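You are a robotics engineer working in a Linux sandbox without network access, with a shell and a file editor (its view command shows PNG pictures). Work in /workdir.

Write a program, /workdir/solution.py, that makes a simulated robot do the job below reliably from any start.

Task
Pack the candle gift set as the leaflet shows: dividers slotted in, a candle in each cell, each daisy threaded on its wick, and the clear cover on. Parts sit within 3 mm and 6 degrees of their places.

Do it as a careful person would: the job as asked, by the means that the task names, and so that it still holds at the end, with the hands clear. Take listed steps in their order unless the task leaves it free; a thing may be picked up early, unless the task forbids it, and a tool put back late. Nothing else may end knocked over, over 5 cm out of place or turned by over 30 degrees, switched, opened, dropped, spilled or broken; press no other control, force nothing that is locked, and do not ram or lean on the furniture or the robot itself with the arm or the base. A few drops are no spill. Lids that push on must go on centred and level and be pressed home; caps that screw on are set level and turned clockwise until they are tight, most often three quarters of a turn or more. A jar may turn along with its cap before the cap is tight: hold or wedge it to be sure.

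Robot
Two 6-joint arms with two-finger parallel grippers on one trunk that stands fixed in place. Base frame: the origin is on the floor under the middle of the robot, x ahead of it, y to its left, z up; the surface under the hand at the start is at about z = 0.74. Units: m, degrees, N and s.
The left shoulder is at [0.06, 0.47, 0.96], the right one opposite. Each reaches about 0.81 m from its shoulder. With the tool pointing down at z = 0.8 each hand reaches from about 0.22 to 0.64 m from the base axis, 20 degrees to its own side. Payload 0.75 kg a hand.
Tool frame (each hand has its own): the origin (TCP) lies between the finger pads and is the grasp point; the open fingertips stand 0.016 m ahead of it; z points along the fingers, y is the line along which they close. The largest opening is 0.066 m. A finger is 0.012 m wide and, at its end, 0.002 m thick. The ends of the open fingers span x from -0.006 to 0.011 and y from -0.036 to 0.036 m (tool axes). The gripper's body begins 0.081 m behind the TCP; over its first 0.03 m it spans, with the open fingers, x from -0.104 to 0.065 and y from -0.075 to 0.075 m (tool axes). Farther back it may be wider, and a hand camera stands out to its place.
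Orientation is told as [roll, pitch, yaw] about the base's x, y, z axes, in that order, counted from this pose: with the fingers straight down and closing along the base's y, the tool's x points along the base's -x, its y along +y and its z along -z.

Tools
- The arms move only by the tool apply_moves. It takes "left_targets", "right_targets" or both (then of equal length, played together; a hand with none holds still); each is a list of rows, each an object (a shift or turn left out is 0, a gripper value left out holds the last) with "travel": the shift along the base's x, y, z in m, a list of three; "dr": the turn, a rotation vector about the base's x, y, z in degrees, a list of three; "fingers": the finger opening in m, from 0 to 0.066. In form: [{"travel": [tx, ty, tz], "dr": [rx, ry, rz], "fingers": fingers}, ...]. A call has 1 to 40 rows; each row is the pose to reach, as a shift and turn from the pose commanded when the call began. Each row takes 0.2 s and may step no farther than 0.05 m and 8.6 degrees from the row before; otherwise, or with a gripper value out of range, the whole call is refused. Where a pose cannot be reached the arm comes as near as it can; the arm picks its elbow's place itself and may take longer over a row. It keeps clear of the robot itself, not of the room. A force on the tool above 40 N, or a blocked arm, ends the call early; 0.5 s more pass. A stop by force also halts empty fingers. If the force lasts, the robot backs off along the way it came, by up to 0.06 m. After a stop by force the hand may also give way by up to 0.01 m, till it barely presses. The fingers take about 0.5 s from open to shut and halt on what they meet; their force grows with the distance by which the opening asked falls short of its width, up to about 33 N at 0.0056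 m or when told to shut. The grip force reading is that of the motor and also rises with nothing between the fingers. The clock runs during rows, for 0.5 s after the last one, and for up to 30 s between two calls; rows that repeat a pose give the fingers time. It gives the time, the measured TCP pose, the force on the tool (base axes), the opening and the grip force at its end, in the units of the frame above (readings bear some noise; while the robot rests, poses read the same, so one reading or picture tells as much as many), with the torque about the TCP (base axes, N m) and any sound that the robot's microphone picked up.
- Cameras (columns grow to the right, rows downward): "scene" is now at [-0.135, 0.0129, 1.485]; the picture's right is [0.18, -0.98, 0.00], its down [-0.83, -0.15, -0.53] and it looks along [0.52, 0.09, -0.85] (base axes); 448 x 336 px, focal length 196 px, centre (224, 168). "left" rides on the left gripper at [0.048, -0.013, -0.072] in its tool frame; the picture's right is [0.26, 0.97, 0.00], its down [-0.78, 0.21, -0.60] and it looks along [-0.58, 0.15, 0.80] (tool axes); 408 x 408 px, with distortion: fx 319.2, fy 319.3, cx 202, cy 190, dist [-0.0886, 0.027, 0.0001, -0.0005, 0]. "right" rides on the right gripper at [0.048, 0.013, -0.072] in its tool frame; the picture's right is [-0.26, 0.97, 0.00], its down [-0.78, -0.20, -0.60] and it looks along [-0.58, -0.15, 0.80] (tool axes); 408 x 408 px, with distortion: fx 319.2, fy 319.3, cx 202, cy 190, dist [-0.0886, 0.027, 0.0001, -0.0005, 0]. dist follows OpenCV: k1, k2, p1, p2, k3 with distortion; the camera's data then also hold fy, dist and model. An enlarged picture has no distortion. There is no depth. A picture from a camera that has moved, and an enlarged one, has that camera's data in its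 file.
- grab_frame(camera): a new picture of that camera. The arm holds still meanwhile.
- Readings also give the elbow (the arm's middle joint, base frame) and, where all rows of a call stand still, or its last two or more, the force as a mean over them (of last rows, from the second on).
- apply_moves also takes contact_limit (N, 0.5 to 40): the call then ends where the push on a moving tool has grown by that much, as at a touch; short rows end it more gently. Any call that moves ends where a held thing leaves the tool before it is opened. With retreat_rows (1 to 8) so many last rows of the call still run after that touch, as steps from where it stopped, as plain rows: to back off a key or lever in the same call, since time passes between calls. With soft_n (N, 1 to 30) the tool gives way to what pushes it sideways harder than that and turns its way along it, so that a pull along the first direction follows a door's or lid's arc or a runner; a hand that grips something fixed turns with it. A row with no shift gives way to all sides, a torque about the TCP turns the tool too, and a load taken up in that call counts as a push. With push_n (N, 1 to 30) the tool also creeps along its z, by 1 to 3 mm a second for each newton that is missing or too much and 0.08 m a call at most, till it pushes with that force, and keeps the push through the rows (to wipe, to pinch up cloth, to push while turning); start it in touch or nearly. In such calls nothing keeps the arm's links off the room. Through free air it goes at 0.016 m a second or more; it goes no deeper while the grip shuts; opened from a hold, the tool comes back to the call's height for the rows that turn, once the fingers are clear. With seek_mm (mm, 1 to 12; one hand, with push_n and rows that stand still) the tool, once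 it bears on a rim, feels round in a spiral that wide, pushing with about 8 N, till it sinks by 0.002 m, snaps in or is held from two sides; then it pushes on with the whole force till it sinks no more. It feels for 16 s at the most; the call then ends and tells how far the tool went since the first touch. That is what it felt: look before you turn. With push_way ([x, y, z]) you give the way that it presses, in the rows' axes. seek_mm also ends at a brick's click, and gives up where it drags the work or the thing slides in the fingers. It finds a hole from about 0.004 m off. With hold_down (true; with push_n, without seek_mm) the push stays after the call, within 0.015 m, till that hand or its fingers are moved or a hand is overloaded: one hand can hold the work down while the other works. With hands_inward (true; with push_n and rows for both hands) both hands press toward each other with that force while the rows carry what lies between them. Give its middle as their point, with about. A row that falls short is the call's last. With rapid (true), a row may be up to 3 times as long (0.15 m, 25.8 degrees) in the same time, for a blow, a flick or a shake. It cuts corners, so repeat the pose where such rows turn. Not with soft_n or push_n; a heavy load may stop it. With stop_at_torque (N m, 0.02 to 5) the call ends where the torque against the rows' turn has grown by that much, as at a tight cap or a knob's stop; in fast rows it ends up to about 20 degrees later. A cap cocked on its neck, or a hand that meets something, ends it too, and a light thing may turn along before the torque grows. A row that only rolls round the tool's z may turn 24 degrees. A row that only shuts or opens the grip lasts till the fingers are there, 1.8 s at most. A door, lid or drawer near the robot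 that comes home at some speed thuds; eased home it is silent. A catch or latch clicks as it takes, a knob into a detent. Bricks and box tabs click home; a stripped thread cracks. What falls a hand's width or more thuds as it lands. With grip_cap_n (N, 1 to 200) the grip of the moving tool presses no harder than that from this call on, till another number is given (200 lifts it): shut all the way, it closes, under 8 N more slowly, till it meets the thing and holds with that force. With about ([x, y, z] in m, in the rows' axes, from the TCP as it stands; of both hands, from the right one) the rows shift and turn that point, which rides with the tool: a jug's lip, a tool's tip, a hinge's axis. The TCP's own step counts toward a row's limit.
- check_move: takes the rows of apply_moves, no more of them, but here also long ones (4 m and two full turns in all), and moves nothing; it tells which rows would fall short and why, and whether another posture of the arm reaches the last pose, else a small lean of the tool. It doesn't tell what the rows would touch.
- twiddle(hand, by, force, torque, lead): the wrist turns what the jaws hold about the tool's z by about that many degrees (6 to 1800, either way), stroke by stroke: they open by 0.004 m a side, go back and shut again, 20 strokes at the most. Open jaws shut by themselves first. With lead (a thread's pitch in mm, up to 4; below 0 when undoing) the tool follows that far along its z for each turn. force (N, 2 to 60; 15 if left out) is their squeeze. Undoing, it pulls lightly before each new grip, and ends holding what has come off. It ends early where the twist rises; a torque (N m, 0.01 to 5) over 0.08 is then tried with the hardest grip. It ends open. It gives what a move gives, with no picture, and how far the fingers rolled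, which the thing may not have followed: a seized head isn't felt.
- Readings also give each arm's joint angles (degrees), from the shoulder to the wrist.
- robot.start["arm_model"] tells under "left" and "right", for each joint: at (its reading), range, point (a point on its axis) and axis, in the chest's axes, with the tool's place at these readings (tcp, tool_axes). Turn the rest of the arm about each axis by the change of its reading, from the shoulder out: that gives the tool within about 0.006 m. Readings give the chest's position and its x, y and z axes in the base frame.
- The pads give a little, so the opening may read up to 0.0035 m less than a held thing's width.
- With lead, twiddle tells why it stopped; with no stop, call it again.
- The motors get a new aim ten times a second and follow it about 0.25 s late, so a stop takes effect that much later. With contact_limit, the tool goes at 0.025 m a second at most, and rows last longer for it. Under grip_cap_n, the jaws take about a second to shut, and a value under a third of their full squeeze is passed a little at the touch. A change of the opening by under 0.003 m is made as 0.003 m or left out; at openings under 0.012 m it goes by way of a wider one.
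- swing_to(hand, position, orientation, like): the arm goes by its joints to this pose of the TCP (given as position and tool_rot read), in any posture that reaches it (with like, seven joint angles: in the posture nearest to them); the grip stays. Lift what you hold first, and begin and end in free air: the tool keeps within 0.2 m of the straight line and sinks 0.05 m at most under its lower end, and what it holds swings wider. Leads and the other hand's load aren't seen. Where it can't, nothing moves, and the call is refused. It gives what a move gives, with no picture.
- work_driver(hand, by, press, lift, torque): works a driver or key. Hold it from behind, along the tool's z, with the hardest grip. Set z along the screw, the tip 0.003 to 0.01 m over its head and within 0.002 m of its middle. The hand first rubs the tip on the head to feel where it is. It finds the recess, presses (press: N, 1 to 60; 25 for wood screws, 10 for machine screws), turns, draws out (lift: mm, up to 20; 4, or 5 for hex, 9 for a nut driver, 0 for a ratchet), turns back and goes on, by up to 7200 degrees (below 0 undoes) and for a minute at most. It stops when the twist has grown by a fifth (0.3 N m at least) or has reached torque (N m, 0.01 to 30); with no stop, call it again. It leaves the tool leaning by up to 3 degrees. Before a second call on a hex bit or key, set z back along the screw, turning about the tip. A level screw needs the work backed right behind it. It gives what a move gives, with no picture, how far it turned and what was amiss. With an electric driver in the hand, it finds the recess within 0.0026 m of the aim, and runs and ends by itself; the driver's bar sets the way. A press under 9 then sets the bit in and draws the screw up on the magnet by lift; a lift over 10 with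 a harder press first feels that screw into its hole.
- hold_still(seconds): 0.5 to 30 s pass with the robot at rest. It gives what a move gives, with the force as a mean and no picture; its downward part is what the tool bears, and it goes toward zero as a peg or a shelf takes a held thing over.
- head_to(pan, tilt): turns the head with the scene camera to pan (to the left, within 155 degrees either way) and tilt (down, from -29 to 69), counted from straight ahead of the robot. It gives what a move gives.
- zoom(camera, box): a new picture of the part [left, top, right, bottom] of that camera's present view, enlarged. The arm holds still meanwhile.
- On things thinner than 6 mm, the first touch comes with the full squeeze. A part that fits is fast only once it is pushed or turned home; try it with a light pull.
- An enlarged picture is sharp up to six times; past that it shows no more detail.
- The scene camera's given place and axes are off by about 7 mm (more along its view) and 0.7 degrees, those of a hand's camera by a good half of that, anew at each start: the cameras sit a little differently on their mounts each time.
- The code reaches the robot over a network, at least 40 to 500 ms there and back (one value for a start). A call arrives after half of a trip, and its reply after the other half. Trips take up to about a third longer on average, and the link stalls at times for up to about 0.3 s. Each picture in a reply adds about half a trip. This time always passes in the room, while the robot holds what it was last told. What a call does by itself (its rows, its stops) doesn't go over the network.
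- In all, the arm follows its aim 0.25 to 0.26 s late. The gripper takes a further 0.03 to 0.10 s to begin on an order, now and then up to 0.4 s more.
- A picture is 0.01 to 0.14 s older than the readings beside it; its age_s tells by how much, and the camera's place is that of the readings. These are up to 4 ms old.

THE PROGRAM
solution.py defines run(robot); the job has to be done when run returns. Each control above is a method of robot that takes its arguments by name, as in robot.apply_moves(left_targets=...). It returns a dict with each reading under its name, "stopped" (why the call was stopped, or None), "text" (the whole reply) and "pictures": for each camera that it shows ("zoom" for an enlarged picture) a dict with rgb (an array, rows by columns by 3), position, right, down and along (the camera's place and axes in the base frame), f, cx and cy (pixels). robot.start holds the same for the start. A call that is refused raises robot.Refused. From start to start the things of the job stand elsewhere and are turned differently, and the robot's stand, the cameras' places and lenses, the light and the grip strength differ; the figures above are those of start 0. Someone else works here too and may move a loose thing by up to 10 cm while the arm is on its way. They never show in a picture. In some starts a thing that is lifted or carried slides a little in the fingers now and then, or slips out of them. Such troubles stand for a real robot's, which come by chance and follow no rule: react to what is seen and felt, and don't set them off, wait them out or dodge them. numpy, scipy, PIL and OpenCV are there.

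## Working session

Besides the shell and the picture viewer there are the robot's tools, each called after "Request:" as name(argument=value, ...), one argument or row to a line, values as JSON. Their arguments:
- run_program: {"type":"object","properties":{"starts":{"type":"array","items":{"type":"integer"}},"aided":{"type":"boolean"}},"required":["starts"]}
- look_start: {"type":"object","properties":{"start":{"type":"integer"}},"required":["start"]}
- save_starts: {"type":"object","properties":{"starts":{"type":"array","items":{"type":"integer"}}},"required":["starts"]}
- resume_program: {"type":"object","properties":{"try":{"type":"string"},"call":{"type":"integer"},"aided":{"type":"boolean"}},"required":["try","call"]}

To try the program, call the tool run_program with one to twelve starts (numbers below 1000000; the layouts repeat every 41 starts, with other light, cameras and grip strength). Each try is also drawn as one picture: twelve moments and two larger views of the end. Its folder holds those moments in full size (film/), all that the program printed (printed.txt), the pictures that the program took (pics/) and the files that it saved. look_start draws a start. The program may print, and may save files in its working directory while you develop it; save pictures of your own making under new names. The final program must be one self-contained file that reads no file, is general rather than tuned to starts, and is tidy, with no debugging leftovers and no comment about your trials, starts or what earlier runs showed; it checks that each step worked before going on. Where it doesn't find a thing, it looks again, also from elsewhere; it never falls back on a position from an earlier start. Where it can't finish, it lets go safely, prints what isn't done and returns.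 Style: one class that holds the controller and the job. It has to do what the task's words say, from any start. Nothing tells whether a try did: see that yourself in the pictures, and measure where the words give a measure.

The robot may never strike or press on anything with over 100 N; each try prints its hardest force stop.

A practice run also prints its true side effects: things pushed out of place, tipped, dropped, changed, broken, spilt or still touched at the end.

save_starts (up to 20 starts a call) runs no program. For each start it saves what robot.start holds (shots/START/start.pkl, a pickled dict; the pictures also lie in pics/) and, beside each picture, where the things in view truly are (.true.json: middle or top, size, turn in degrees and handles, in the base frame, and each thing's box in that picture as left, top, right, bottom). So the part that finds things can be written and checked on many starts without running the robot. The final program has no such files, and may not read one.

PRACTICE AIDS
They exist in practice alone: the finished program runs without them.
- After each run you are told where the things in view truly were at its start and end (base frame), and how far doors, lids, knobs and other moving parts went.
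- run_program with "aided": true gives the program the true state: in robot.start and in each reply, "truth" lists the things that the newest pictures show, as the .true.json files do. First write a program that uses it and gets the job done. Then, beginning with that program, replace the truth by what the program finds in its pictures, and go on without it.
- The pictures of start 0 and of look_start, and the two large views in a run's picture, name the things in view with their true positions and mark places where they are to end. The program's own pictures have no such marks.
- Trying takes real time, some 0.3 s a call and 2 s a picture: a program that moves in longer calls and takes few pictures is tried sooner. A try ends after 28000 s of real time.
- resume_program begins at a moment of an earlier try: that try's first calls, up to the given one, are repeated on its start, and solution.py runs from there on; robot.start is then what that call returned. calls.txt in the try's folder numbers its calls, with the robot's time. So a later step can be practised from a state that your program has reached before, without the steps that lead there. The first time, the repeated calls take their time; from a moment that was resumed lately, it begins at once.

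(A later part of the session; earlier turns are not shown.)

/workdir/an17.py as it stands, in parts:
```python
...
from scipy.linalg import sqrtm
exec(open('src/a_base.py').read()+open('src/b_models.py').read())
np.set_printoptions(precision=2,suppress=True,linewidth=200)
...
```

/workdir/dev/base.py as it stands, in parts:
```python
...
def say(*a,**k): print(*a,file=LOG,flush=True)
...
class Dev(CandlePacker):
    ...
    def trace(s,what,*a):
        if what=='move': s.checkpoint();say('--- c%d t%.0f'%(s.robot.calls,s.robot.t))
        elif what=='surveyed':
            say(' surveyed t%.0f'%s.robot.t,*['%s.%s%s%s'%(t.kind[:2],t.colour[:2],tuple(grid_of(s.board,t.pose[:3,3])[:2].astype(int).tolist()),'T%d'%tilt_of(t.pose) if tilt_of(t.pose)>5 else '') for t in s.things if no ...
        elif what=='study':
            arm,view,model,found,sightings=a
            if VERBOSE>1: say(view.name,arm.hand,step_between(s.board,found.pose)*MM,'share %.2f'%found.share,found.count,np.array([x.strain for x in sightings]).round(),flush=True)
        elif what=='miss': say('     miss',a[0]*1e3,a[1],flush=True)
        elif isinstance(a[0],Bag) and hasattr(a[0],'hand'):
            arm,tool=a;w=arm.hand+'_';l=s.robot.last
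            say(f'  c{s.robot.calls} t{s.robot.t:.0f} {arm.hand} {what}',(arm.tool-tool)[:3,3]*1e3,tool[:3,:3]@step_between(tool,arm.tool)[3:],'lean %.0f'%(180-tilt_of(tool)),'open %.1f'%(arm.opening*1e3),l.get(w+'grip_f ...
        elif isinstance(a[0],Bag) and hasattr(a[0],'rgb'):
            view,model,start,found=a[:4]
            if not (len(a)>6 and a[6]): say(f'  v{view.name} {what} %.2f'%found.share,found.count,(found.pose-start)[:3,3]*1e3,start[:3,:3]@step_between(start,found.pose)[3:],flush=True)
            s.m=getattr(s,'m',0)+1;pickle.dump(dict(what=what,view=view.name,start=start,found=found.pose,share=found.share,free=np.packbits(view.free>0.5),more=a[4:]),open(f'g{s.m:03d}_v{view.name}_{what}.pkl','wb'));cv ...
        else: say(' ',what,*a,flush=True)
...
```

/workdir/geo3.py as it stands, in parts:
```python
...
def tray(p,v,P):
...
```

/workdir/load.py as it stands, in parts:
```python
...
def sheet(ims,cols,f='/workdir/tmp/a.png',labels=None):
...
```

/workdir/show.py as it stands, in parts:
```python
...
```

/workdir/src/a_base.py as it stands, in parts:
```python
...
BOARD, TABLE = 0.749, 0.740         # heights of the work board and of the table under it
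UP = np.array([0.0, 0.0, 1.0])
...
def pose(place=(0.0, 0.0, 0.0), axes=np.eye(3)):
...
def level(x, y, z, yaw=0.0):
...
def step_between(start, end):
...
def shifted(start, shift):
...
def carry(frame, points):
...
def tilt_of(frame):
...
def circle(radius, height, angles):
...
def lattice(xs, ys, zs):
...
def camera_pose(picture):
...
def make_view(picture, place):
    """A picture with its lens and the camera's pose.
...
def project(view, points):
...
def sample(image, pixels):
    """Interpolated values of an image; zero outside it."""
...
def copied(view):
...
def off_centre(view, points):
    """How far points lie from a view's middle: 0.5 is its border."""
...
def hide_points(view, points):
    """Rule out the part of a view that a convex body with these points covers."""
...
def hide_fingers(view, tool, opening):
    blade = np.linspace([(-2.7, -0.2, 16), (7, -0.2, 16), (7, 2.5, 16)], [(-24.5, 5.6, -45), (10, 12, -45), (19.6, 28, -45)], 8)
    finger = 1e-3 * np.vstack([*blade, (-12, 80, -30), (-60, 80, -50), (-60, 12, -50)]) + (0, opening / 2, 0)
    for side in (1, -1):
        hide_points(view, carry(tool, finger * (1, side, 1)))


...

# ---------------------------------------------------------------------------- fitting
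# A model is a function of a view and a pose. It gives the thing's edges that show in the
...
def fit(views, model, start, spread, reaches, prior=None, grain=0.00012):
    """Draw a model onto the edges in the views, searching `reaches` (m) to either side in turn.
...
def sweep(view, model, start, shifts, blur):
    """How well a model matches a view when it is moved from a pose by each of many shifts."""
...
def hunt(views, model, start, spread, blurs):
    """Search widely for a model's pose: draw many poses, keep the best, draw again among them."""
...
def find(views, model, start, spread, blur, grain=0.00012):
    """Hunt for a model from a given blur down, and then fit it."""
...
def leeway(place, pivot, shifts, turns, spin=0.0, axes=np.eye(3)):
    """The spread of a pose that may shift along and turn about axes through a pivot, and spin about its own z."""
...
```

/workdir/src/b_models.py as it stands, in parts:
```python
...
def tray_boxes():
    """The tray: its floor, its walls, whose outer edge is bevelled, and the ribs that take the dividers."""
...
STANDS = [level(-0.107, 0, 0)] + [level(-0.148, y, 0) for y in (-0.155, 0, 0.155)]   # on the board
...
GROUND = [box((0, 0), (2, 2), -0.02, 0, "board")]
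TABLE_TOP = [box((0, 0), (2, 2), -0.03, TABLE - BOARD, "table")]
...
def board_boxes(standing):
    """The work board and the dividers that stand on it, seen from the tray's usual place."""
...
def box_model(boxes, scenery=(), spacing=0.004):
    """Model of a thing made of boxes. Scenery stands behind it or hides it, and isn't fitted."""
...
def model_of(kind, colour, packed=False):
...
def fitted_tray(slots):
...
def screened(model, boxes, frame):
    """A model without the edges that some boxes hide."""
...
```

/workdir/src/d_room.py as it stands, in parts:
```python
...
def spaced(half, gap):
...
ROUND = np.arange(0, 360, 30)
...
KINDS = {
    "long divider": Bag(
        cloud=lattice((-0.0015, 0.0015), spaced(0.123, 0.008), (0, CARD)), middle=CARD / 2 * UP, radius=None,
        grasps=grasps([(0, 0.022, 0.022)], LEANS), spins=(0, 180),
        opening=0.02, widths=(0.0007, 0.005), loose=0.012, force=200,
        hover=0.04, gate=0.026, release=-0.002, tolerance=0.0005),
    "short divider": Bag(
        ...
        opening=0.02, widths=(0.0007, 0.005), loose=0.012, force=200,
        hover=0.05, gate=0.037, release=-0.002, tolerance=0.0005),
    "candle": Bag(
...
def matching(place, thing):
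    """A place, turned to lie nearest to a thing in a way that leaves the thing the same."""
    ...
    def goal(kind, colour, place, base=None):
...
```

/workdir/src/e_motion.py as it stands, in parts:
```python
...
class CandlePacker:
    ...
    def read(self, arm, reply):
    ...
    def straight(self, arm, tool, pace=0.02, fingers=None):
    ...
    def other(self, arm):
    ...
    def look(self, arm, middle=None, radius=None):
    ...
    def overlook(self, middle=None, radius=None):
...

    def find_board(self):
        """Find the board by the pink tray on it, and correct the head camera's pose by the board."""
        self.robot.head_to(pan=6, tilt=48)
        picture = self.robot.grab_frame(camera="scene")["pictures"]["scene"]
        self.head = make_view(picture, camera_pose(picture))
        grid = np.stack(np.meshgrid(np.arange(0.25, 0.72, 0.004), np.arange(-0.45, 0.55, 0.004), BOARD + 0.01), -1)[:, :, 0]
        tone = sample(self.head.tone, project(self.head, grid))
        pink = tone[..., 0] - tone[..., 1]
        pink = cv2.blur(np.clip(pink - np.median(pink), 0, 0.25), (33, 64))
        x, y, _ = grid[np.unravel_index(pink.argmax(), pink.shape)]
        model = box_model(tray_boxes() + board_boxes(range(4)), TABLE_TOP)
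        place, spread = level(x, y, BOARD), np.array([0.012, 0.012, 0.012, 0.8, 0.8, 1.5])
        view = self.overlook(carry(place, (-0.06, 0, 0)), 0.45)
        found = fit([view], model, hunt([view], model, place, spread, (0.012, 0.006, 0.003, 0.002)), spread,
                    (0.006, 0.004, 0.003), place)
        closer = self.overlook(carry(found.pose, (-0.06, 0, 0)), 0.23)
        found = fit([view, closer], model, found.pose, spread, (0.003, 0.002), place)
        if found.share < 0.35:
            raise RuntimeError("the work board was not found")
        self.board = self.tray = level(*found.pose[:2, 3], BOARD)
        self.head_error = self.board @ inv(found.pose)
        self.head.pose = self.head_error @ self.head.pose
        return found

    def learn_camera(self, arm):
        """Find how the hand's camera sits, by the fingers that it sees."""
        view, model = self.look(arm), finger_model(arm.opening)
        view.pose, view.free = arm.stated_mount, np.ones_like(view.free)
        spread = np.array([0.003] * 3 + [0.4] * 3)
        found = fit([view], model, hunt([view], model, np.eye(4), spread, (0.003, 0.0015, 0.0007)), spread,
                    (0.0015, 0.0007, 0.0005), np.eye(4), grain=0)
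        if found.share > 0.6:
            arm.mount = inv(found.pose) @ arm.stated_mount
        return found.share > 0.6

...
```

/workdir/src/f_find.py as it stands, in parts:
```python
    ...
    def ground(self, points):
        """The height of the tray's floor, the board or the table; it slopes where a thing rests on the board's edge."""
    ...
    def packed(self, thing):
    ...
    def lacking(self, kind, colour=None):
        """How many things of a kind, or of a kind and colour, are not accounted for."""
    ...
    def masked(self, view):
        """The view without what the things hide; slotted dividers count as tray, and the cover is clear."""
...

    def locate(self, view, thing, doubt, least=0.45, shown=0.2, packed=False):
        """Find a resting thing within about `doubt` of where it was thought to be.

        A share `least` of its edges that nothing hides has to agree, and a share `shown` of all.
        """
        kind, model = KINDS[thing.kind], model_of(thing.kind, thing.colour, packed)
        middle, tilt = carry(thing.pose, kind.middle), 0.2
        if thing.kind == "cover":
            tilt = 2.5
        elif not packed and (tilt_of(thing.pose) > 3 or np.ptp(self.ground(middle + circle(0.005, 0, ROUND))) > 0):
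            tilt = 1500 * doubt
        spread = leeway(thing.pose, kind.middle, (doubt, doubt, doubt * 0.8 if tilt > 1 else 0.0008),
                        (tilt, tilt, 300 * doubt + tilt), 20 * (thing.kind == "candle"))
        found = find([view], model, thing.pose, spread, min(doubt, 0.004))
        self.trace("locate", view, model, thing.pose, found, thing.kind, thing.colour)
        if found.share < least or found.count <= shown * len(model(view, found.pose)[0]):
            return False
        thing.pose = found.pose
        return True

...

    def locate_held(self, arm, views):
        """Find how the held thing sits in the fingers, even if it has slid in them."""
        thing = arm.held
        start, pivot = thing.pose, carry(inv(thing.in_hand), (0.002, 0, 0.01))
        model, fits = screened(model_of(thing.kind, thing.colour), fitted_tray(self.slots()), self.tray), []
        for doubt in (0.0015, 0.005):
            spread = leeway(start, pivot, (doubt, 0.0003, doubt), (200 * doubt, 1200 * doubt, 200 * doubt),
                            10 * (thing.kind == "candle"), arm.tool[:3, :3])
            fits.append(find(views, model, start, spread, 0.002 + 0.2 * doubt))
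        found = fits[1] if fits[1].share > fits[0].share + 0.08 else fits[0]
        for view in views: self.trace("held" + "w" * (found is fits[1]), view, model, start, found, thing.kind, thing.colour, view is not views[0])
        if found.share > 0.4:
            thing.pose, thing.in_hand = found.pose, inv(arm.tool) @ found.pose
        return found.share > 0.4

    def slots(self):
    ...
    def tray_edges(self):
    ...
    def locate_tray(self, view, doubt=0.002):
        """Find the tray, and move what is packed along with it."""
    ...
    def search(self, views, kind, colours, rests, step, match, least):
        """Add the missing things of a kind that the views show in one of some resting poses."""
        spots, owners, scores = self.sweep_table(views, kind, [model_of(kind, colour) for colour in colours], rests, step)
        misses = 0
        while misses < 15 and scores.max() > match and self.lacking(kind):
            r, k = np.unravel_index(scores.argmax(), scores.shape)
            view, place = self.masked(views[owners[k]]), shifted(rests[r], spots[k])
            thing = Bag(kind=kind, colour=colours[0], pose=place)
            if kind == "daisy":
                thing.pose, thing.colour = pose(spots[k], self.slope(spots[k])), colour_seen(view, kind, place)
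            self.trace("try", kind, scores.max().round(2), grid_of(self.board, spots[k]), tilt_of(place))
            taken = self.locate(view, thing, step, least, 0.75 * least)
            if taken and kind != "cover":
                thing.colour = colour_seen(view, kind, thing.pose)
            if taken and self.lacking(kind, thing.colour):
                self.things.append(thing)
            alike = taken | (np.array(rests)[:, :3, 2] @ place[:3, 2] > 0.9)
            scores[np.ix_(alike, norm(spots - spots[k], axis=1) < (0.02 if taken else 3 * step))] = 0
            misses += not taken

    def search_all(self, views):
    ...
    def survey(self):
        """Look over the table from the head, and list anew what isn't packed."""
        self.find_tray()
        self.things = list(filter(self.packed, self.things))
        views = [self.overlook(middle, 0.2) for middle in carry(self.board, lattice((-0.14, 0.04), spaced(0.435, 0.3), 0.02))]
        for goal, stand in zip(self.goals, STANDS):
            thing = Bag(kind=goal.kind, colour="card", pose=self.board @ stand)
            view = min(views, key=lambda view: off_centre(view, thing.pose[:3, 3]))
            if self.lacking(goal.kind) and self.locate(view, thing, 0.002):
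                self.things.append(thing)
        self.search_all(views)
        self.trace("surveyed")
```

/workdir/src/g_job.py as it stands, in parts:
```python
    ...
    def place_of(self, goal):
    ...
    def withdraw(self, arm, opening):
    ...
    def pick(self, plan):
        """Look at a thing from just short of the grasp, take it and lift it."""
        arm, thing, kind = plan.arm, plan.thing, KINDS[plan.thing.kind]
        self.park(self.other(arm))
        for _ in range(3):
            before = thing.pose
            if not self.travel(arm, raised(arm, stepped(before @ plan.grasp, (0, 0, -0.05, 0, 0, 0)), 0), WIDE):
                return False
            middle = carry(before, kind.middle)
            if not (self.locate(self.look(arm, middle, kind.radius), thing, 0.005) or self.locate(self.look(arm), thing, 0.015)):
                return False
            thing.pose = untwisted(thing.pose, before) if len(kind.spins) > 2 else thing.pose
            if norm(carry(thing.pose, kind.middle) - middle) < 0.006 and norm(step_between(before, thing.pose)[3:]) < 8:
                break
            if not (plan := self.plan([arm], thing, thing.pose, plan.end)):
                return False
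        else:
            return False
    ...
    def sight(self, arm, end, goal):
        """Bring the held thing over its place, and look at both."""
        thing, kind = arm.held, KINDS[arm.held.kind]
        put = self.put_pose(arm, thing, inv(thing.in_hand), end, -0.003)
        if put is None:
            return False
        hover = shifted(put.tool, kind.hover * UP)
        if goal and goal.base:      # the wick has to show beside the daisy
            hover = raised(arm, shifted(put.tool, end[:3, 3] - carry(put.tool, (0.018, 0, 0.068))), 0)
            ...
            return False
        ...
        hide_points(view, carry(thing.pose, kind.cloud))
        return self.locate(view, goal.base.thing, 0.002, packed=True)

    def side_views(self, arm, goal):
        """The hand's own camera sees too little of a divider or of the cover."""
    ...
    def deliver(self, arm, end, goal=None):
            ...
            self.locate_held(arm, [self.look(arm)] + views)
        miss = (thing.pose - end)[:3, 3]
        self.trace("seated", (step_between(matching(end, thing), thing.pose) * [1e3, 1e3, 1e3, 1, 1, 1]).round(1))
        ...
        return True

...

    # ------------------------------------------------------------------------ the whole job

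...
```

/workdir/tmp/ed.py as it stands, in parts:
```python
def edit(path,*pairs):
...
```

Request:
run_program(
  starts=[0,6,19,2],
)

```text
start 0: the program ran to its end; ended at 10 s after 6 calls; force stops 0; side effects: none; picture: runs/031_start0/film.png
truly, at the start (base frame, m): long divider middle [0.406, 0.08, 0.766], turned -90.0 degrees; short divider middle [0.365, 0.235, 0.766], turned -90.0 degrees; short divider middle [0.365, 0.08, 0.766], turned -90.0 degrees; short divider middle [0.365, -0.075, 0.766], turned -90.0 degrees; ivory tulip candle middle [0.314, -0.01, 0.783], turned 86.0 degrees; ivory tulip candle middle [0.572, -0.118, 0.783], turned 153.0 degrees; teal wax daisy middle [0.329, 0.226, 0.753], turned -74.0 degrees; ivory tulip candle middle [0.577, -0.304, 0.783], turned -73.0 degrees; pink wax daisy middle [0.297, 0.124, 0.753], turned -70.0 degrees; lilac tulip candle middle [0.517, -0.196, 0.783], turned 176.0 degrees; lilac tulip candle middle [0.364, -0.242, 0.783], turned -2.0 degrees; ivory tulip candle middle [0.424, -0.302, 0.783], turned 12.0 degrees; ivory tulip candle middle [0.485, -0.099, 0.783], turned 77.0 degrees; teal wax daisy middle [0.398, 0.279, 0.753], turned 143.0 degrees; ivory tulip candle middle [0.605, -0.203, 0.783], turned -89.0 degrees; orange wax daisy middle [0.304, -0.179, 0.753], turned 47.0 degrees
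truly, at the end (base frame, m): long divider middle [0.406, 0.08, 0.766], turned -90.0 degrees; short divider middle [0.365, 0.235, 0.766], turned -90.0 degrees; short divider middle [0.365, 0.08, 0.766], turned -90.0 degrees; short divider middle [0.365, -0.075, 0.766], turned -90.0 degrees; ivory tulip candle middle [0.314, -0.01, 0.783], turned 86.0 degrees; orange wax daisy middle [0.474, 0.261, 0.753], turned -145.0 degrees; ivory tulip candle middle [0.572, -0.118, 0.783], turned 153.0 degrees; teal wax daisy middle [0.329, 0.226, 0.753], turned -74.0 degrees; ivory tulip candle middle [0.577, -0.304, 0.783], turned -73.0 degrees; pink wax daisy middle [0.297, 0.124, 0.753], turned -70.0 degrees; lilac tulip candle middle [0.517, -0.196, 0.783], turned 176.0 degrees; lilac tulip candle middle [0.364, -0.242, 0.783], turned -2.0 degrees; ivory tulip candle middle [0.424, -0.302, 0.783], turned 12.0 degrees; pink wax daisy middle [0.522, 0.311, 0.753], turned -98.0 degrees; ivory tulip candle middle [0.485, -0.099, 0.783], turned 77.0 degrees; teal wax daisy middle [0.398, 0.279, 0.753], turned 143.0 degrees
Stopped: the work board was not found
Not packed: card long divider, card short divider, card short divider, c
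t7 cpu 2 tries [0, 0, 0, 0]

start 6: the program ran to its end; ended at 279 s after 172 calls; force stops 0; side effects: none; picture: runs/031_start6/film.png
truly, at the start (base frame, m): long divider middle [0.406, 0.18, 0.766], turned -90.0 degrees; short divider middle [0.365, 0.335, 0.766], turned -90.0 degrees; short divider middle [0.365, 0.18, 0.766], turned -90.0 degrees; short divider middle [0.365, 0.025, 0.766], turned -90.0 degrees; ivory tulip candle middle [0.567, -0.036, 0.783], turned 87.0 degrees; orange wax daisy middle [0.288, 0.327, 0.751], turned 93.0 degrees; ivory tulip candle middle [0.503, -0.096, 0.783], turned -165.0 degrees; teal wax daisy middle [0.411, 0.389, 0.753], turned 176.0 degrees; ivory tulip candle middle [0.638, -0.249, 0.759], turned -148.0 degrees; pink wax daisy middle [0.331, -0.041, 0.753], turned -25.0 degrees; lilac tulip candle middle [0.404, -0.195, 0.783], turned -2.0 degrees; lilac tulip candle middle [0.406, -0.111, 0.783], turned -51.0 degrees; ivory tulip candle middle [0.605, -0.109, 0.783], turned 147.0 degrees; pink wax daisy middle [0.305, 0.192, 0.753], turned -54.0 degrees; ivory tulip candle middle [0.41, -0.033, 0.783], turned -68.0 degrees; teal wax daisy middle [0.337, -0.124, 0.753], turned 131.0 degrees
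truly, at the end (base frame, m): long divider middle [0.507, 0.199, 0.771], turned -96.0 degrees; short divider middle [0.513, 0.26, 0.771], turned -6.0 degrees; short divider middle [0.501, 0.137, 0.771], turned -6.0 degrees; short divider middle [0.507, 0.199, 0.771], turned -6.0 degrees; ivory tulip candle middle [0.567, -0.036, 0.783], turned 87.0 degrees; orange wax daisy middle [0.288, 0.327, 0.751], turned 93.0 degrees; ivory tulip candle middle [0.503, -0.096, 0.783], turned -165.0 degrees; teal wax daisy middle [0.411, 0.389, 0.753], turned 176.0 degrees; ivory tulip candle middle [0.638, -0.249, 0.759], turned -148.0 degrees; pink wax daisy middle [0.331, -0.041, 0.753], turned -25.0 degrees; lilac tulip candle middle [0.404, -0.195, 0.783], turned -2.0 degrees; lilac tulip candle middle [0.406, -0.111, 0.783], turned -51.0 degrees; ivory tulip candle middle [0.605, -0.109, 0.783], turned 147.0 degrees; pink wax daisy middle [0.305, 0.192, 0.753], turned -54.0 degrees; ivory tulip candle middle [0.41, -0.033, 0.783], turned -68.0 degrees; teal wax daisy middle [0.337, -0.124, 0.753], turned 131.0 degrees
Stopped: dividers done
Not packed: lilac candle, ivory candle, ivory candle, ivory candle, ivor
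t279 cpu 77 tries [0, 0, 0, 0]

start 19: the program ran to its end; ended at 246 s after 146 calls; force stops 0; side effects: none; picture: runs/031_start19/film.png
truly, at the start (base frame, m): long divider middle [0.406, 0.08, 0.766], turned -90.0 degrees; short divider middle [0.365, 0.235, 0.766], turned -90.0 degrees; short divider middle [0.365, 0.08, 0.766], turned -90.0 degrees; short divider middle [0.365, -0.075, 0.766], turned -90.0 degrees; ivory tulip candle middle [0.611, -0.313, 0.783], turned -14.0 degrees; orange wax daisy middle [0.397, 0.295, 0.753], turned 64.0 degrees; ivory tulip candle middle [0.651, -0.205, 0.773], turned -97.0 degrees; ivory tulip candle middle [0.537, -0.285, 0.783], turned 133.0 degrees; pink wax daisy middle [0.333, -0.216, 0.753], turned 168.0 degrees; lilac tulip candle middle [0.306, -0.121, 0.783], turned 180.0 degrees; lilac tulip candle middle [0.538, -0.177, 0.783], turned 87.0 degrees; ivory tulip candle middle [0.406, -0.286, 0.783], turned 6.0 degrees; pink wax daisy middle [0.322, 0.254, 0.753], turned 142.0 degrees; ivory tulip candle middle [0.473, -0.107, 0.783], turned -136.0 degrees; teal wax daisy middle [0.301, 0.007, 0.753], turned -67.0 degrees; ivory tulip candle middle [0.434, -0.224, 0.783], turned -16.0 degrees
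truly, at the end (base frame, m): long divider middle [0.513, 0.079, 0.771], turned 90.0 degrees; short divider middle [0.513, 0.079, 0.771], turned 0.0 degrees; short divider middle [0.513, 0.017, 0.771], turned 0.0 degrees; short divider middle [0.513, 0.141, 0.771], turned 0.0 degrees; ivory tulip candle middle [0.611, -0.313, 0.783], turned -14.0 degrees; orange wax daisy middle [0.397, 0.295, 0.753], turned 64.0 degrees; ivory tulip candle middle [0.651, -0.205, 0.773], turned -97.0 degrees; teal wax daisy middle [0.523, 0.305, 0.753], turned -101.0 degrees; ivory tulip candle middle [0.537, -0.285, 0.783], turned 133.0 degrees; pink wax daisy middle [0.333, -0.216, 0.753], turned 168.0 degrees; lilac tulip candle middle [0.306, -0.121, 0.783], turned 180.0 degrees; lilac tulip candle middle [0.538, -0.177, 0.783], turned 87.0 degrees; ivory tulip candle middle [0.406, -0.286, 0.783], turned 6.0 degrees; pink wax daisy middle [0.322, 0.254, 0.753], turned 142.0 degrees; ivory tulip candle middle [0.473, -0.107, 0.783], turned -136.0 degrees; teal wax daisy middle [0.301, 0.007, 0.753], turned -67.0 degrees
Stopped: dividers done
Not packed: lilac candle, ivory candle, ivory candle, ivory candle, ivor
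t246 cpu 68 tries [0, 0, 0, 0]

start 2: the program ran to its end; ended at 240 s after 142 calls; force stops 0; side effects: none; picture: runs/031_start2/film.png
truly, at the start (base frame, m): long divider middle [0.356, 0.23, 0.766], turned -90.0 degrees; short divider middle [0.315, 0.385, 0.766], turned -90.0 degrees; short divider middle [0.315, 0.23, 0.766], turned -90.0 degrees; short divider middle [0.315, 0.075, 0.766], turned -90.0 degrees; ivory tulip candle middle [0.528, 0.03, 0.783], turned -90.0 degrees; orange wax daisy middle [0.397, 0.407, 0.753], turned 40.0 degrees; ivory tulip candle middle [0.55, -0.083, 0.783], turned 163.0 degrees; teal wax daisy middle [0.268, 0.32, 0.753], turned -90.0 degrees; ivory tulip candle middle [0.519, -0.156, 0.783], turned 81.0 degrees; pink wax daisy middle [0.268, 0.26, 0.753], turned -90.0 degrees; lilac tulip candle middle [0.45, 0.03, 0.783], turned -90.0 degrees; lilac tulip candle middle [0.45, -0.048, 0.783], turned -90.0 degrees; ivory tulip candle middle [0.376, 0.042, 0.783], turned -103.0 degrees; pink wax daisy middle [0.268, 0.2, 0.753], turned -90.0 degrees; ivory tulip candle middle [0.327, -0.058, 0.783], turned -170.0 degrees; teal wax daisy middle [0.268, 0.14, 0.753], turned -90.0 degrees
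truly, at the end (base frame, m): long divider middle [0.465, 0.229, 0.771], turned -90.0 degrees; short divider middle [0.465, 0.291, 0.771], turned 0.0 degrees; short divider middle [0.465, 0.168, 0.771], turned 0.0 degrees; short divider middle [0.465, 0.229, 0.771], turned 0.0 degrees; ivory tulip candle middle [0.528, 0.03, 0.783], turned -90.0 degrees; orange wax daisy middle [0.397, 0.407, 0.753], turned 40.0 degrees; ivory tulip candle middle [0.55, -0.083, 0.783], turned 163.0 degrees; teal wax daisy middle [0.268, 0.32, 0.753], turned -90.0 degrees; ivory tulip candle middle [0.519, -0.156, 0.783], turned 81.0 degrees; pink wax daisy middle [0.268, 0.26, 0.753], turned -90.0 degrees; lilac tulip candle middle [0.45, 0.03, 0.783], turned -90.0 degrees; lilac tulip candle middle [0.45, -0.048, 0.783], turned -90.0 degrees; ivory tulip candle middle [0.381, -0.036, 0.783], turned -79.0 degrees; pink wax daisy middle [0.268, 0.2, 0.753], turned -90.0 degrees; ivory tulip candle middle [0.327, -0.058, 0.783], turned -170.0 degrees; teal wax daisy middle [0.268, 0.14, 0.753], turned -90.0 degrees
Stopped: dividers done
Not packed: lilac candle, ivory candle, ivory candle, ivory candle, ivor
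t240 cpu 65 tries [0, 0, 0, 0]
```

```bash
cd /workdir; sed -n '/surveyed/,$p' runs/031_start6/log.txt | grep -v '  miss\|surveyed\|at grasp\|gripped\|lifted' | awk '/watch/{n++; if(n%2)next}{print}'| cut -c1-125 | head -75; python3 show.py 031_start0 'v000' 'v001' cols=2
```

```text
--- c51 t81
  plan long divider card left direct [-107.   -0.    0.] 0
  v029 locate 0.87 111 [-0.14  0.09 -0.27] [0.03 0.04 0.06]
  c57 t106 left hover [0.98 1.02 2.77] [ 0.12  0.02 -0.01] lean 0 open 1.2 33.1 [-2.9, 1.3, 0.4]
  v030 tray 0.74 130 [-0.28 -0.8  -0.55] [-0.03 -0.    0.04]
  v031 watch 0.90 538 [0.   0.   0.01] [ 0.   -0.01  0.  ]
  v032 watch 0.85 561 [-0.   -0.01  0.01] [ 0.  0. -0.]
  v030 held 0.72 188 [-0.12  0.09  0.33] [0.26 0.17 0.39]
  c62 t113 left gate [-0.32  0.03 -0.01] [ 0.21  0.23 -0.07] lean 0 open 1.2 32.7 [1.7, -2.5, 2.2]
  v034 watch 0.90 512 [ 0.  0. -0.] [ 0. -0.  0.]
  v035 watch 0.88 552 [ 0.    0.   -0.01] [-0. -0. -0.]
  v033 held 0.75 187 [ 0.03  0.3  -0.36] [-0.02  0.06 -0.11]
  lined [ 0.2 -0.3 -0.3  0.2  0.3 -0.1]
  c66 t118 left sunk [ 1.58 -0.98  3.44] [0. 0. 0.] lean 0 open 1.5 33.3 [2.7, -0.9, 0.3]
  v036 watch 0.92 490 [-0.02 -0.01  0.02] [0. 0. 0.]
  v037 watch 0.86 530 [-0.   -0.02  0.  ] [0. 0. 0.]
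  v038 held 0.43 60 [-0.31  3.74  1.38] [ 4.69 -0.02  0.44]
  seated [ 2.1  2.3  1.8  4.6 -0.1  0.7]
  v039 tray 0.75 191 [ 2.35 -1.34 -0.32] [ 0.   -0.09  0.28]
  v039 locate 0.91 116 [ 0.17 -3.29  0.71] [-0.08  0.08  0.19]
  confirm True [-0.1  0.3  0.5 -0.1  0.2 -0.1]
--- c73 t124
  plan short divider card left direct [-148.   -0.    0.] 0
  v040 locate 0.87 111 [-0.76  0.18 -0.36] [0.05 0.11 0.  ]
  c79 t136 left hover [0.57 0.5  0.39] [-0.03 -0.05  0.01] lean 0 open 1.2 32.8 [0.9, -1.3, 3.1]
  v041 tray 0.68 191 [0.42 0.19 0.  ] [0.13 0.04 0.  ]
  v042 watch 0.89 727 [ 0.01  0.   -0.01] [-0. -0. -0.]
  v043 watch 0.85 569 [-0.   -0.01 -0.  ] [-0.  0. -0.]
  v041 held 0.77 201 [-2.58 -0.21 -2.41] [-0.13  4.05 -0.26]
  c86 t148 left gate [0.56 0.45 0.38] [ 0.14  0.23 -0.09] lean 4 open 1.2 33.1 [1.3, 0.2, 2.5]
  v045 watch 0.89 638 [ 0.02  0.01 -0.02] [ 0. -0.  0.]
  v046 watch 0.85 524 [-0.01 -0.05  0.01] [-0.01  0.    0.  ]
  v044 held 0.76 193 [-0.01 -0.07  0.18] [-0.04  0.05 -0.02]
  lined [ 0.5 -0.6  0.4  0.2 -0.1 -0.1]
  c90 t153 left sunk [ 0.39 -0.29  0.75] [-0.  0. -0.] lean 4 open 1.2 33.4 [-0.9, -0.3, 5.1]
  v047 watch 0.89 527 [ 0.01  0.   -0.01] [-0. -0. -0.]
  v048 watch 0.84 294 [ 0.02  0.01 -0.02] [ 0.   -0.01 -0.01]
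  v049 held 0.84 65 [-0.06 -0.05  0.31] [-0.02 -0.17 -0.01]
  seated [-0.6 -0.6  0.7 -0.1  0.   0. ]
  v050 tray 0.67 230 [0.1  0.41 0.42] [ 0.08  0.09 -0.02]
  v050 locate 0.73 89 [-0.18  0.76  0.2 ] [-0.22  0.01  0.32]
  confirm True [-0.3 -0.4 -0.3 -0.   0.2  0.3]
--- c97 t159
  plan short divider card left direct [-148. -155.    0.] 0
  v051 locate 0.86 114 [-0.43 -0.13 -0.26] [0.04 0.08 0.05]
  c103 t173 left hover [-0.76  0.74 -0.19] [ 0.2  -0.04  0.05] lean 0 open 1.2 33.0 [1.7, -0.3, 2.4]
  v052 tray 0.77 219 [ 0.05 -0.67  0.41] [ 0.04  0.06 -0.03]
  v053 watch 0.89 809 [ 0.02  0.01 -0.02] [ 0.   -0.01  0.  ]
  v054 watch 0.87 634 [-0.   -0.04  0.02] [-0. -0. -0.]
  v052 held 0.75 196 [-0.9  -0.14 -0.8 ] [-0.19  0.15 -0.23]
  c113 t191 left gate [0.79 0.27 1.1 ] [-0.    0.02  0.19] lean 0 open 1.2 32.7 [1.5, -0.8, 1.2]
  v056 watch 0.89 707 [ 0.04  0.01 -0.06] [ 0.01 -0.    0.  ]
  v057 watch 0.86 627 [-0.01 -0.07  0.03] [-0.  0. -0.]
  v055 held 0.74 189 [ 0.1  -0.22  0.63] [-0.11 -0.06 -0.08]
  lined [ 0.4 -0.8  1.8 -0.1  0.2  0.1]
  c117 t196 left sunk [ 1.1  -1.1   2.96] [ 0. -0. -0.] lean 0 open 1.2 33.0 [-2.3, -0.2, 9.2]
  v058 watch 0.88 589 [ 0.02  0.01 -0.01] [ 0.01 -0.01  0.  ]
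  v059 watch 0.82 484 [ 0.01  0.04 -0.03] [ 0.   -0.01  0.01]
  v060 held 0.63 86 [0.04 0.12 4.67] [ 0.03 -5.44  0.12]
  seated [-0.9 -1.2  7.  -5.7  0.2  0.3]
  c122 t203 left hover [-1.03  0.89 -1.76] [0.37 0.14 0.25] lean 6 open 1.2 32.9 [2.0, -1.4, 1.3]
  v061 tray 0.29 81 [ 8.12 -2.6   0.39] [ 0.03 -0.02  0.23]
  v062 tray 0.12 130 [-7.11 -4.35 -0.76] [ 0.08  0.15 -2.32]
  v063 tray 0.82 935 [-10.12  21.1   -0.12] [ 0.02  0.02 -6.11]
  v064 tray 0.89 1056 [ 0.06 -0.12 -0.25] [ 0.02  0.06 -0.  ]
  c128 t213 left hover [-0.03  1.62 -1.74] [ 0.45  0.38 -0.13] lean 6 open 1.2 32.6 [-0.7, 0.4, 2.7]
  v065 tray 0.55 140 [ 0.22 -0.44 -0.32] [0.12 0.05 0.04]
  v066 watch 0.84 826 [ 0.01  0.   -0.01] [-0.  0. -0.]
  v067 watch 0.89 632 [-0.01 -0.1   0.03] [ 0.01 -0.   -0.  ]
  v065 held 0.76 225 [ 1.92 -0.22 -2.1 ] [-0.08 -0.05 -0.07]
  c135 t226 left gate [-0.37 -0.07  0.66] [0.22 0.03 0.12] lean 6 open 1.2 32.6 [2.8, 0.0, 2.4]
  v069 watch 0.84 786 [ 0. -0.  0.] [-0. -0. -0.]
  v070 watch 0.87 594 [-0.01 -0.06 -0.01] [ 0.01 -0.01  0.  ]
  v068 held 0.73 206 [0.01 0.   0.13] [0.   0.06 0.  ]
  lined [ 0.1  0.1  0.8  0.1 -0.2  0.1]
```

View /workdir/tmp/a.png

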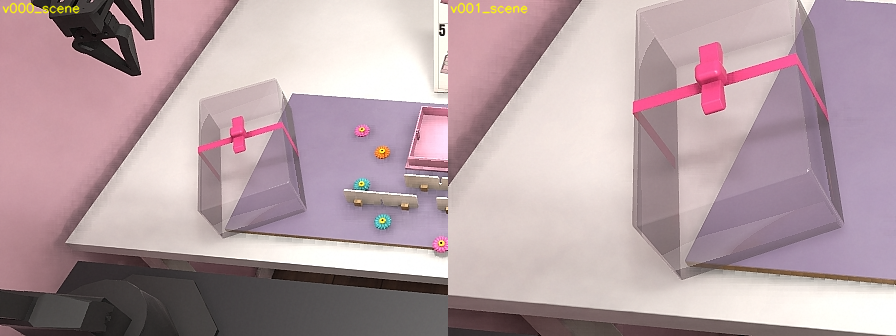

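```bash
cd /workdir; ls runs/031_start0/pics runs/030_start0/pics | head -16; cat runs/031_start0/calls.txt; python3 - <<'EOF'
exec(open('/workdir/load.py').read())
ims=[]
for run in ('031_start0','030_start0'):
    f=sorted(glob.glob(f'runs/{run}/pics/*scene.png'))[1];p=json.load(open(f[:-4]+'.json'));p['rgb']=cv2.imread(f)[...,::-1];print(f,{k:v for k,v in p.items() if k!='rgb'})
    v=make_view(p,camera_pose(p))
    grid = np.stack(np.meshgrid(np.arange(0.25, 0.72, 0.004), np.arange(-0.45, 0.55, 0.004), BOARD + 0.01), -1)[:, :, 0]
    tone = sample(v.tone, project(v, grid));pink = tone[..., 0] - tone[..., 1];pink=np.clip(pink - np.median(pink), 0, 0.25)
    b=cv2.blur(pink,(33,64));print(grid[np.unravel_index(b.argmax(), b.shape)],b.max())
    ims+=[p['rgb'][...,::-1],np.dstack([np.hstack([pink,b])*1000]*3).astype(np.uint8)]
sheet(ims,4)
EOF
```

```text
runs/030_start0/pics:
000_left.json
000_left.png
000_right.json
000_right.png
000_scene.json
000_scene.png
005_scene.json
005_scene.png
006_zoom.json
006_zoom.png
007_zoom.json
007_zoom.png
010_left.json
010_left.png
011_left.json
1 2.6 s swing_to
2 5.1 s swing_to
3 6.6 s head_to
4 7.0 s grab_frame
5 7.7 s zoom
6 9.4 s zoom
runs/031_start0/pics/005_scene.png {'position': [-0.1232, 0.0089, 1.4988], 'right': [0.1059, -0.9944, 0.0], 'down': [-0.7389, -0.0787, -0.6692], 'along': [0.6654, 0.0709, -0.7431], 'f': 196.0, 'cx': 224.0, 'cy': 168.0, 'age_s': 0.05}
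[0.47 0.55 0.76] 0.08230852
runs/030_start0/pics/005_scene.png {'position': [-0.1232, 0.0088, 1.4987], 'right': [0.1049, -0.9945, 0.0], 'down': [-0.7394, -0.078, -0.6687], 'along': [0.665, 0.0702, -0.7435], 'f': 196.0, 'cx': 224.0, 'cy': 168.0, 'age_s': 0.042}
[0.53 0.1  0.76] 0.0835449
```

View /workdir/tmp/a.png

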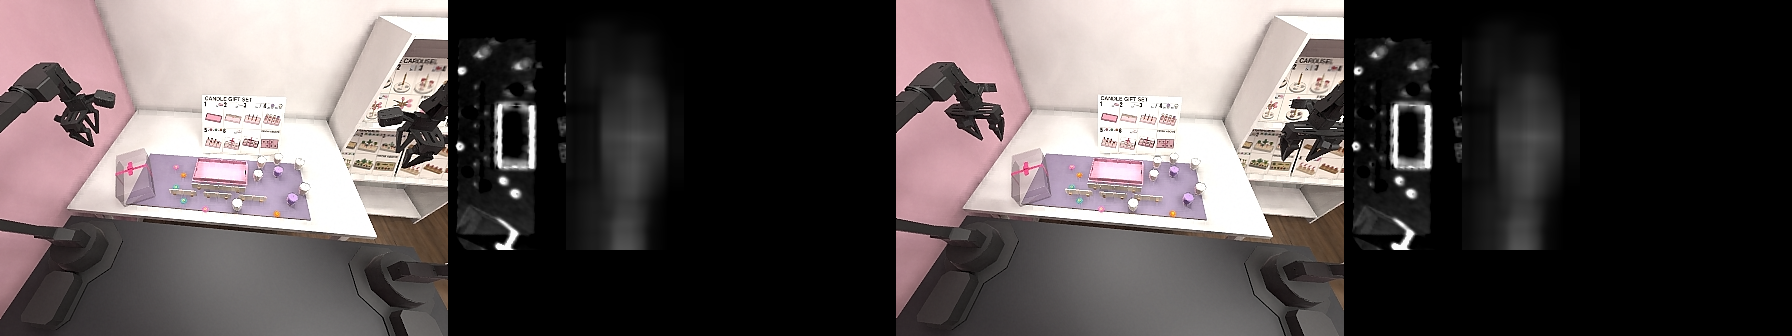

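```bash
cd /workdir; python3 show.py 031_start6 'f*_v033_held' 'f*_v034_held' 'f*_v035_held' 'f*_v038_held' 'f*_v036_held' 'f*_v037_held' 'f*_v060_held' 'f*_v058_held' 'f*_v059_held' cols=3 size=440
```

```text
(no output)
```

View /workdir/tmp/a.png

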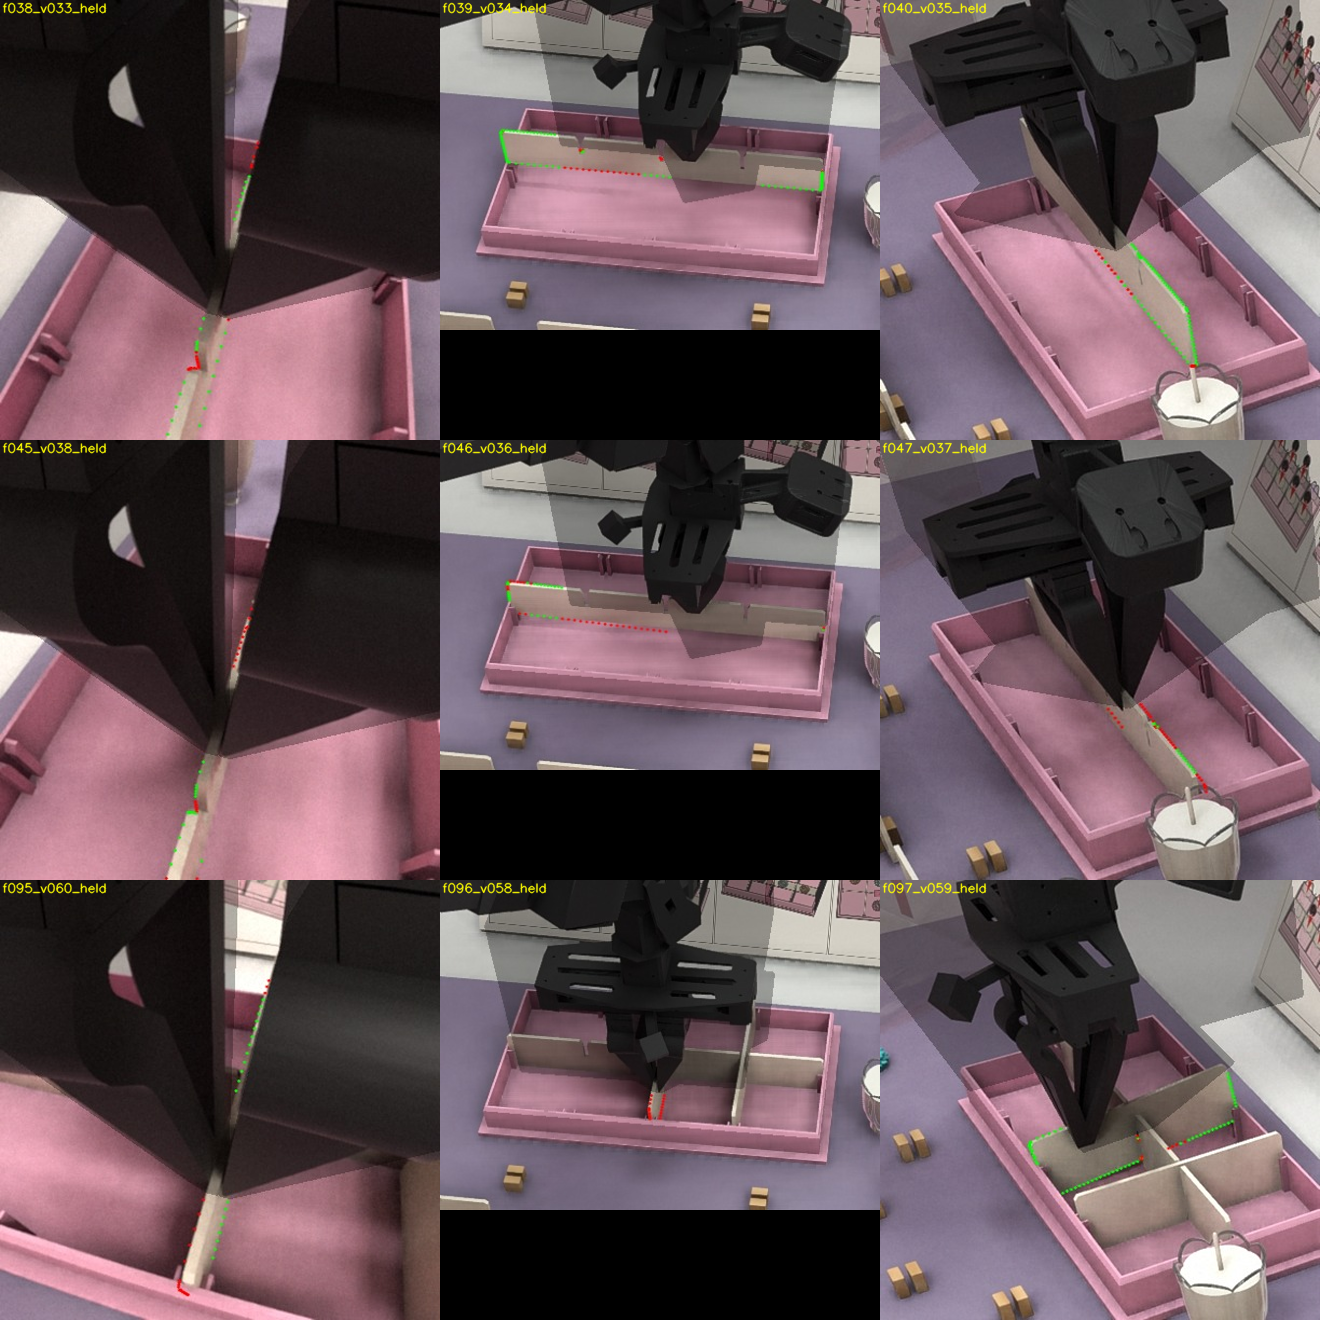

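```bash
cd /workdir; python3 - <<'EOF'
exec(open('/workdir/tmp/ed.py').read())
edit('src/a_base.py',('''    for side in (1, -1):
        hide_points(view, carry(tool, finger''','# ---------------------------------------------------------------------------- fitting'),'''    pair = np.array([finger, finger * (1, -1, 1)])
    for solid in pair if opening > 0.008 else [np.vstack(pair)]:
        hide_points(view, carry(tool, solid))


def hide_arms(view):
    """Rule out the nearly black arms in the view of another camera."""
    light = cv2.blur(view.rgb.max(2), (3, 3))
    view.free[cv2.erode(light, np.ones((5, 5), np.uint8)) < 0.36 * np.median(light)] = 0


''')
edit('src/d_room.py','hover=0.04, gate=0.026, release=-0.002','hover=0.04, gate=0.027, release=0.011','hover=0.05, gate=0.037, release=-0.002','hover=0.045, gate=0.027, release=0.014')
edit('src/e_motion.py',('    def find_board(','    def learn_camera'),'''    def find_board(self):
        """Find the board with the tray and the dividers on it, and correct the head camera's pose by it."""
        self.robot.head_to(pan=6, tilt=48)
        picture = self.robot.grab_frame(camera="scene")["pictures"]["scene"]
        self.head = make_view(picture, camera_pose(picture))
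        middle, shifts = level(0.48, 0.12, BOARD), lattice(spaced(0.15, 0.005), spaced(0.35, 0.005), 0)
        scores = sweep(self.overlook(middle[:3, 3], 0.55), box_model(tray_boxes(), GROUND), middle, shifts, 0.004)
        model, spread = box_model(tray_boxes() + board_boxes(range(4)), TABLE_TOP), np.array([0.012] * 3 + [0.8, 0.8, 1.5])
        for _ in range(4):
            place = shifted(middle, shifts[scores.argmax()])
            scores[norm(shifts - shifts[scores.argmax()], axis=1) < 0.03] = -1
            views = [self.overlook(carry(place, (-0.06, 0, 0)), radius) for radius in (0.45, 0.23)]
            found = fit(views, model, hunt(views[:1], model, place, spread, (0.012, 0.006, 0.003, 0.002)), spread,
                        (0.006, 0.004, 0.003, 0.002), place)
            self.trace("board", views[0], model, place, found)
            if found.share > 0.5:
                self.board = self.tray = level(*found.pose[:2, 3], BOARD)
                self.head_error = self.board @ inv(found.pose)
                self.head.pose = self.head_error @ self.head.pose
                return
        raise RuntimeError("the work board was not found")

''')
edit('src/f_find.py',('    def locate(','    def locate_held'),'''    def model(self, thing, packed=False):
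        return screened(model_of(thing.kind, thing.colour, packed), fitted_tray(self.slots()), self.tray)

    def locate(self, views, thing, doubt, least=0.45, shown=0.2, packed=False):
        """Find a resting thing within about `doubt` of where it was thought to be.

        A share `least` of its edges that nothing hides has to agree, and a share `shown` of all.
        """
        kind, model = KINDS[thing.kind], self.model(thing, packed)
        middle, tilt = carry(thing.pose, kind.middle), 0.2
        if thing.kind == "cover":
            tilt = 2.5
        elif not packed and (tilt_of(thing.pose) > 3 or np.ptp(self.ground(middle + circle(0.005, 0, ROUND))) > 0):
            tilt = 1500 * doubt
        spread = leeway(thing.pose, kind.middle, (doubt, doubt, doubt * 0.8 if tilt > 1 else 0.0008),
                        (tilt, tilt, 300 * doubt + tilt), 20 * (thing.kind == "candle"))
        found = find(views, model, thing.pose, spread, min(doubt, 0.004))
        for view in views: self.trace("locate", view, model, thing.pose, found, thing.kind, thing.colour, view is not views[0])
        if found.share < least or found.count <= shown * len(model(views[0], found.pose)[0]):
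            return False
        thing.pose = found.pose
        return True

    def watch(self, arm):
        """Views of an arm's work from the head and from the resting hand, each set right by the tray."""
        middle, views = carry(self.tray, 0.04 * UP), []
        for view in self.overlook(middle, 0.17), self.look(self.other(arm), (middle + arm.tool[:3, 3]) / 2, 0.13):
            hide_arms(view)
            for doubt in (0.01, 0.002):
                found = find([self.masked(view)], self.tray_edges(), self.tray, doubt * np.repeat((1, 70), 3), doubt / 2 + 0.002)
                view.pose = self.tray @ inv(found.pose) @ view.pose
            self.trace("watch", view, found.share)
            views += [view] * (found.share > 0.5)
        return views

''','model, fits = screened(model_of(thing.kind, thing.colour), fitted_tray(self.slots()), self.tray), []','model, fits = self.model(thing), []',
'taken = self.locate(view, thing,','taken = self.locate([view], thing,',
('''        self.things = list(filter(self.packed, self.things))''','        self.search_all(views)'),'''        cards = [Bag(kind=goal.kind, colour="card", pose=self.board @ stand) for goal, stand in zip(self.goals, STANDS)]
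        cards += [thing for thing in self.things if thing.colour == "card" and not self.packed(thing)]
        self.things = list(filter(self.packed, self.things))
        views = [self.overlook(middle, 0.2) for middle in carry(self.board, lattice((-0.14, 0.04), spaced(0.435, 0.3), 0.02))]
        for card in cards:
            view = min(views, key=lambda view: off_centre(view, card.pose[:3, 3]))
            if self.lacking(card.kind) and self.locate([self.masked(view)], card, 0.003, 0.55, 0.35):
                self.things.append(card)
''')
edit('src/g_job.py','self.locate(self.look(arm, middle, kind.radius), thing, 0.005) or self.locate(self.look(arm), thing, 0.015)','self.locate([self.look(arm, middle, kind.radius)], thing, 0.005) or self.locate([self.look(arm)], thing, 0.015)',
'return self.locate(view, goal.base.thing, 0.002, packed=True)','return self.locate([view], goal.base.thing, 0.002, packed=True)',
('        miss = (thing.pose - end)[:3, 3]','    # ------------------------------------------------------------------------ the whole job'),'''        proud = (carry(thing.pose, kind.cloud) - carry(matching(end, thing), kind.cloud))[:, 2].max()
        self.trace("seated", (step_between(matching(end, thing), thing.pose) * [1e3, 1e3, 1e3, 1, 1, 1]).round(1))
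        if proud > max(release, 0) + 0.0045:
            self.straight(arm, shifted(arm.tool, kind.hover * UP))
            return False
        arm.held = None
        self.withdraw(arm, kind.loose)
        return True

    def confirm(self, arm, goal, thing):
        """Look at a thing that was let go, and count it as packed if it sits in its place."""
        view, released = self.look(arm), thing.pose
        self.locate_tray(view)
        if goal.base:
            base = copied(view)
            hide_points(base, carry(self.place_of(goal), KINDS[thing.kind].cloud))
            self.locate([base], goal.base.thing, 0.002, packed=True)
        thing.pose = place = matching(self.place_of(goal), thing)
        seen = self.locate([view] + self.side_views(arm, goal), thing, 0.002, 0.45, packed=True)
        miss = step_between(place, thing.pose)
        self.trace("confirm", seen, (miss * [1e3, 1e3, 1e3, 1, 1, 1]).round(1))
        if seen and np.abs(miss[:3]).max() < 0.0025:
            goal.thing = thing
        elif not seen:
            thing.pose = released
        return goal.thing is thing

''')
edit('dev/base.py',"        elif what=='study':","        elif what=='watch':\n            if a[1]<.7: say('  watch',a[0].name,a[1])\n        elif what=='study':")
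EOF
cat > tmp/s20.py <<'EOF'
exec(open('/workdir/load.py').read())
for k in range(20):
    d=pickle.load(open(f'shots/{k}/start.pkl','rb'));p=d['pictures']['scene'];v=make_view(p,camera_pose(p))
    middle, shifts = level(0.48, 0.12, BOARD), lattice(spaced(0.15, 0.005), spaced(0.35, 0.005), 0)
    t=time.time();sc=sweep(v, box_model(tray_boxes(), GROUND), middle, shifts, 0.004);o=[]
    for _ in range(3):
        o.append('%s %.2f'%((middle[:2,3]+shifts[sc.argmax()][:2]).round(2),sc.max()));sc[norm(shifts-shifts[sc.argmax()],axis=1)<.03]=-1
    T=json.load(open(glob.glob(f'shots/{k}/pics/*scene.true.json')[0]));T=T if isinstance(T,list) else list(T.values())[0]
    print(k,*o,[t['centre'][:2] for t in T if t['name']=='long divider'])
EOF
python3 tmp/s20.py
```

```text
Traceback (most recent call last):
  File "/workdir/tmp/s20.py", line 9, in <module>
    print(k,*o,[t['centre'][:2] for t in T if t['name']=='long divider'])
                                         ^
TypeError: 'float' object is not iterable
```

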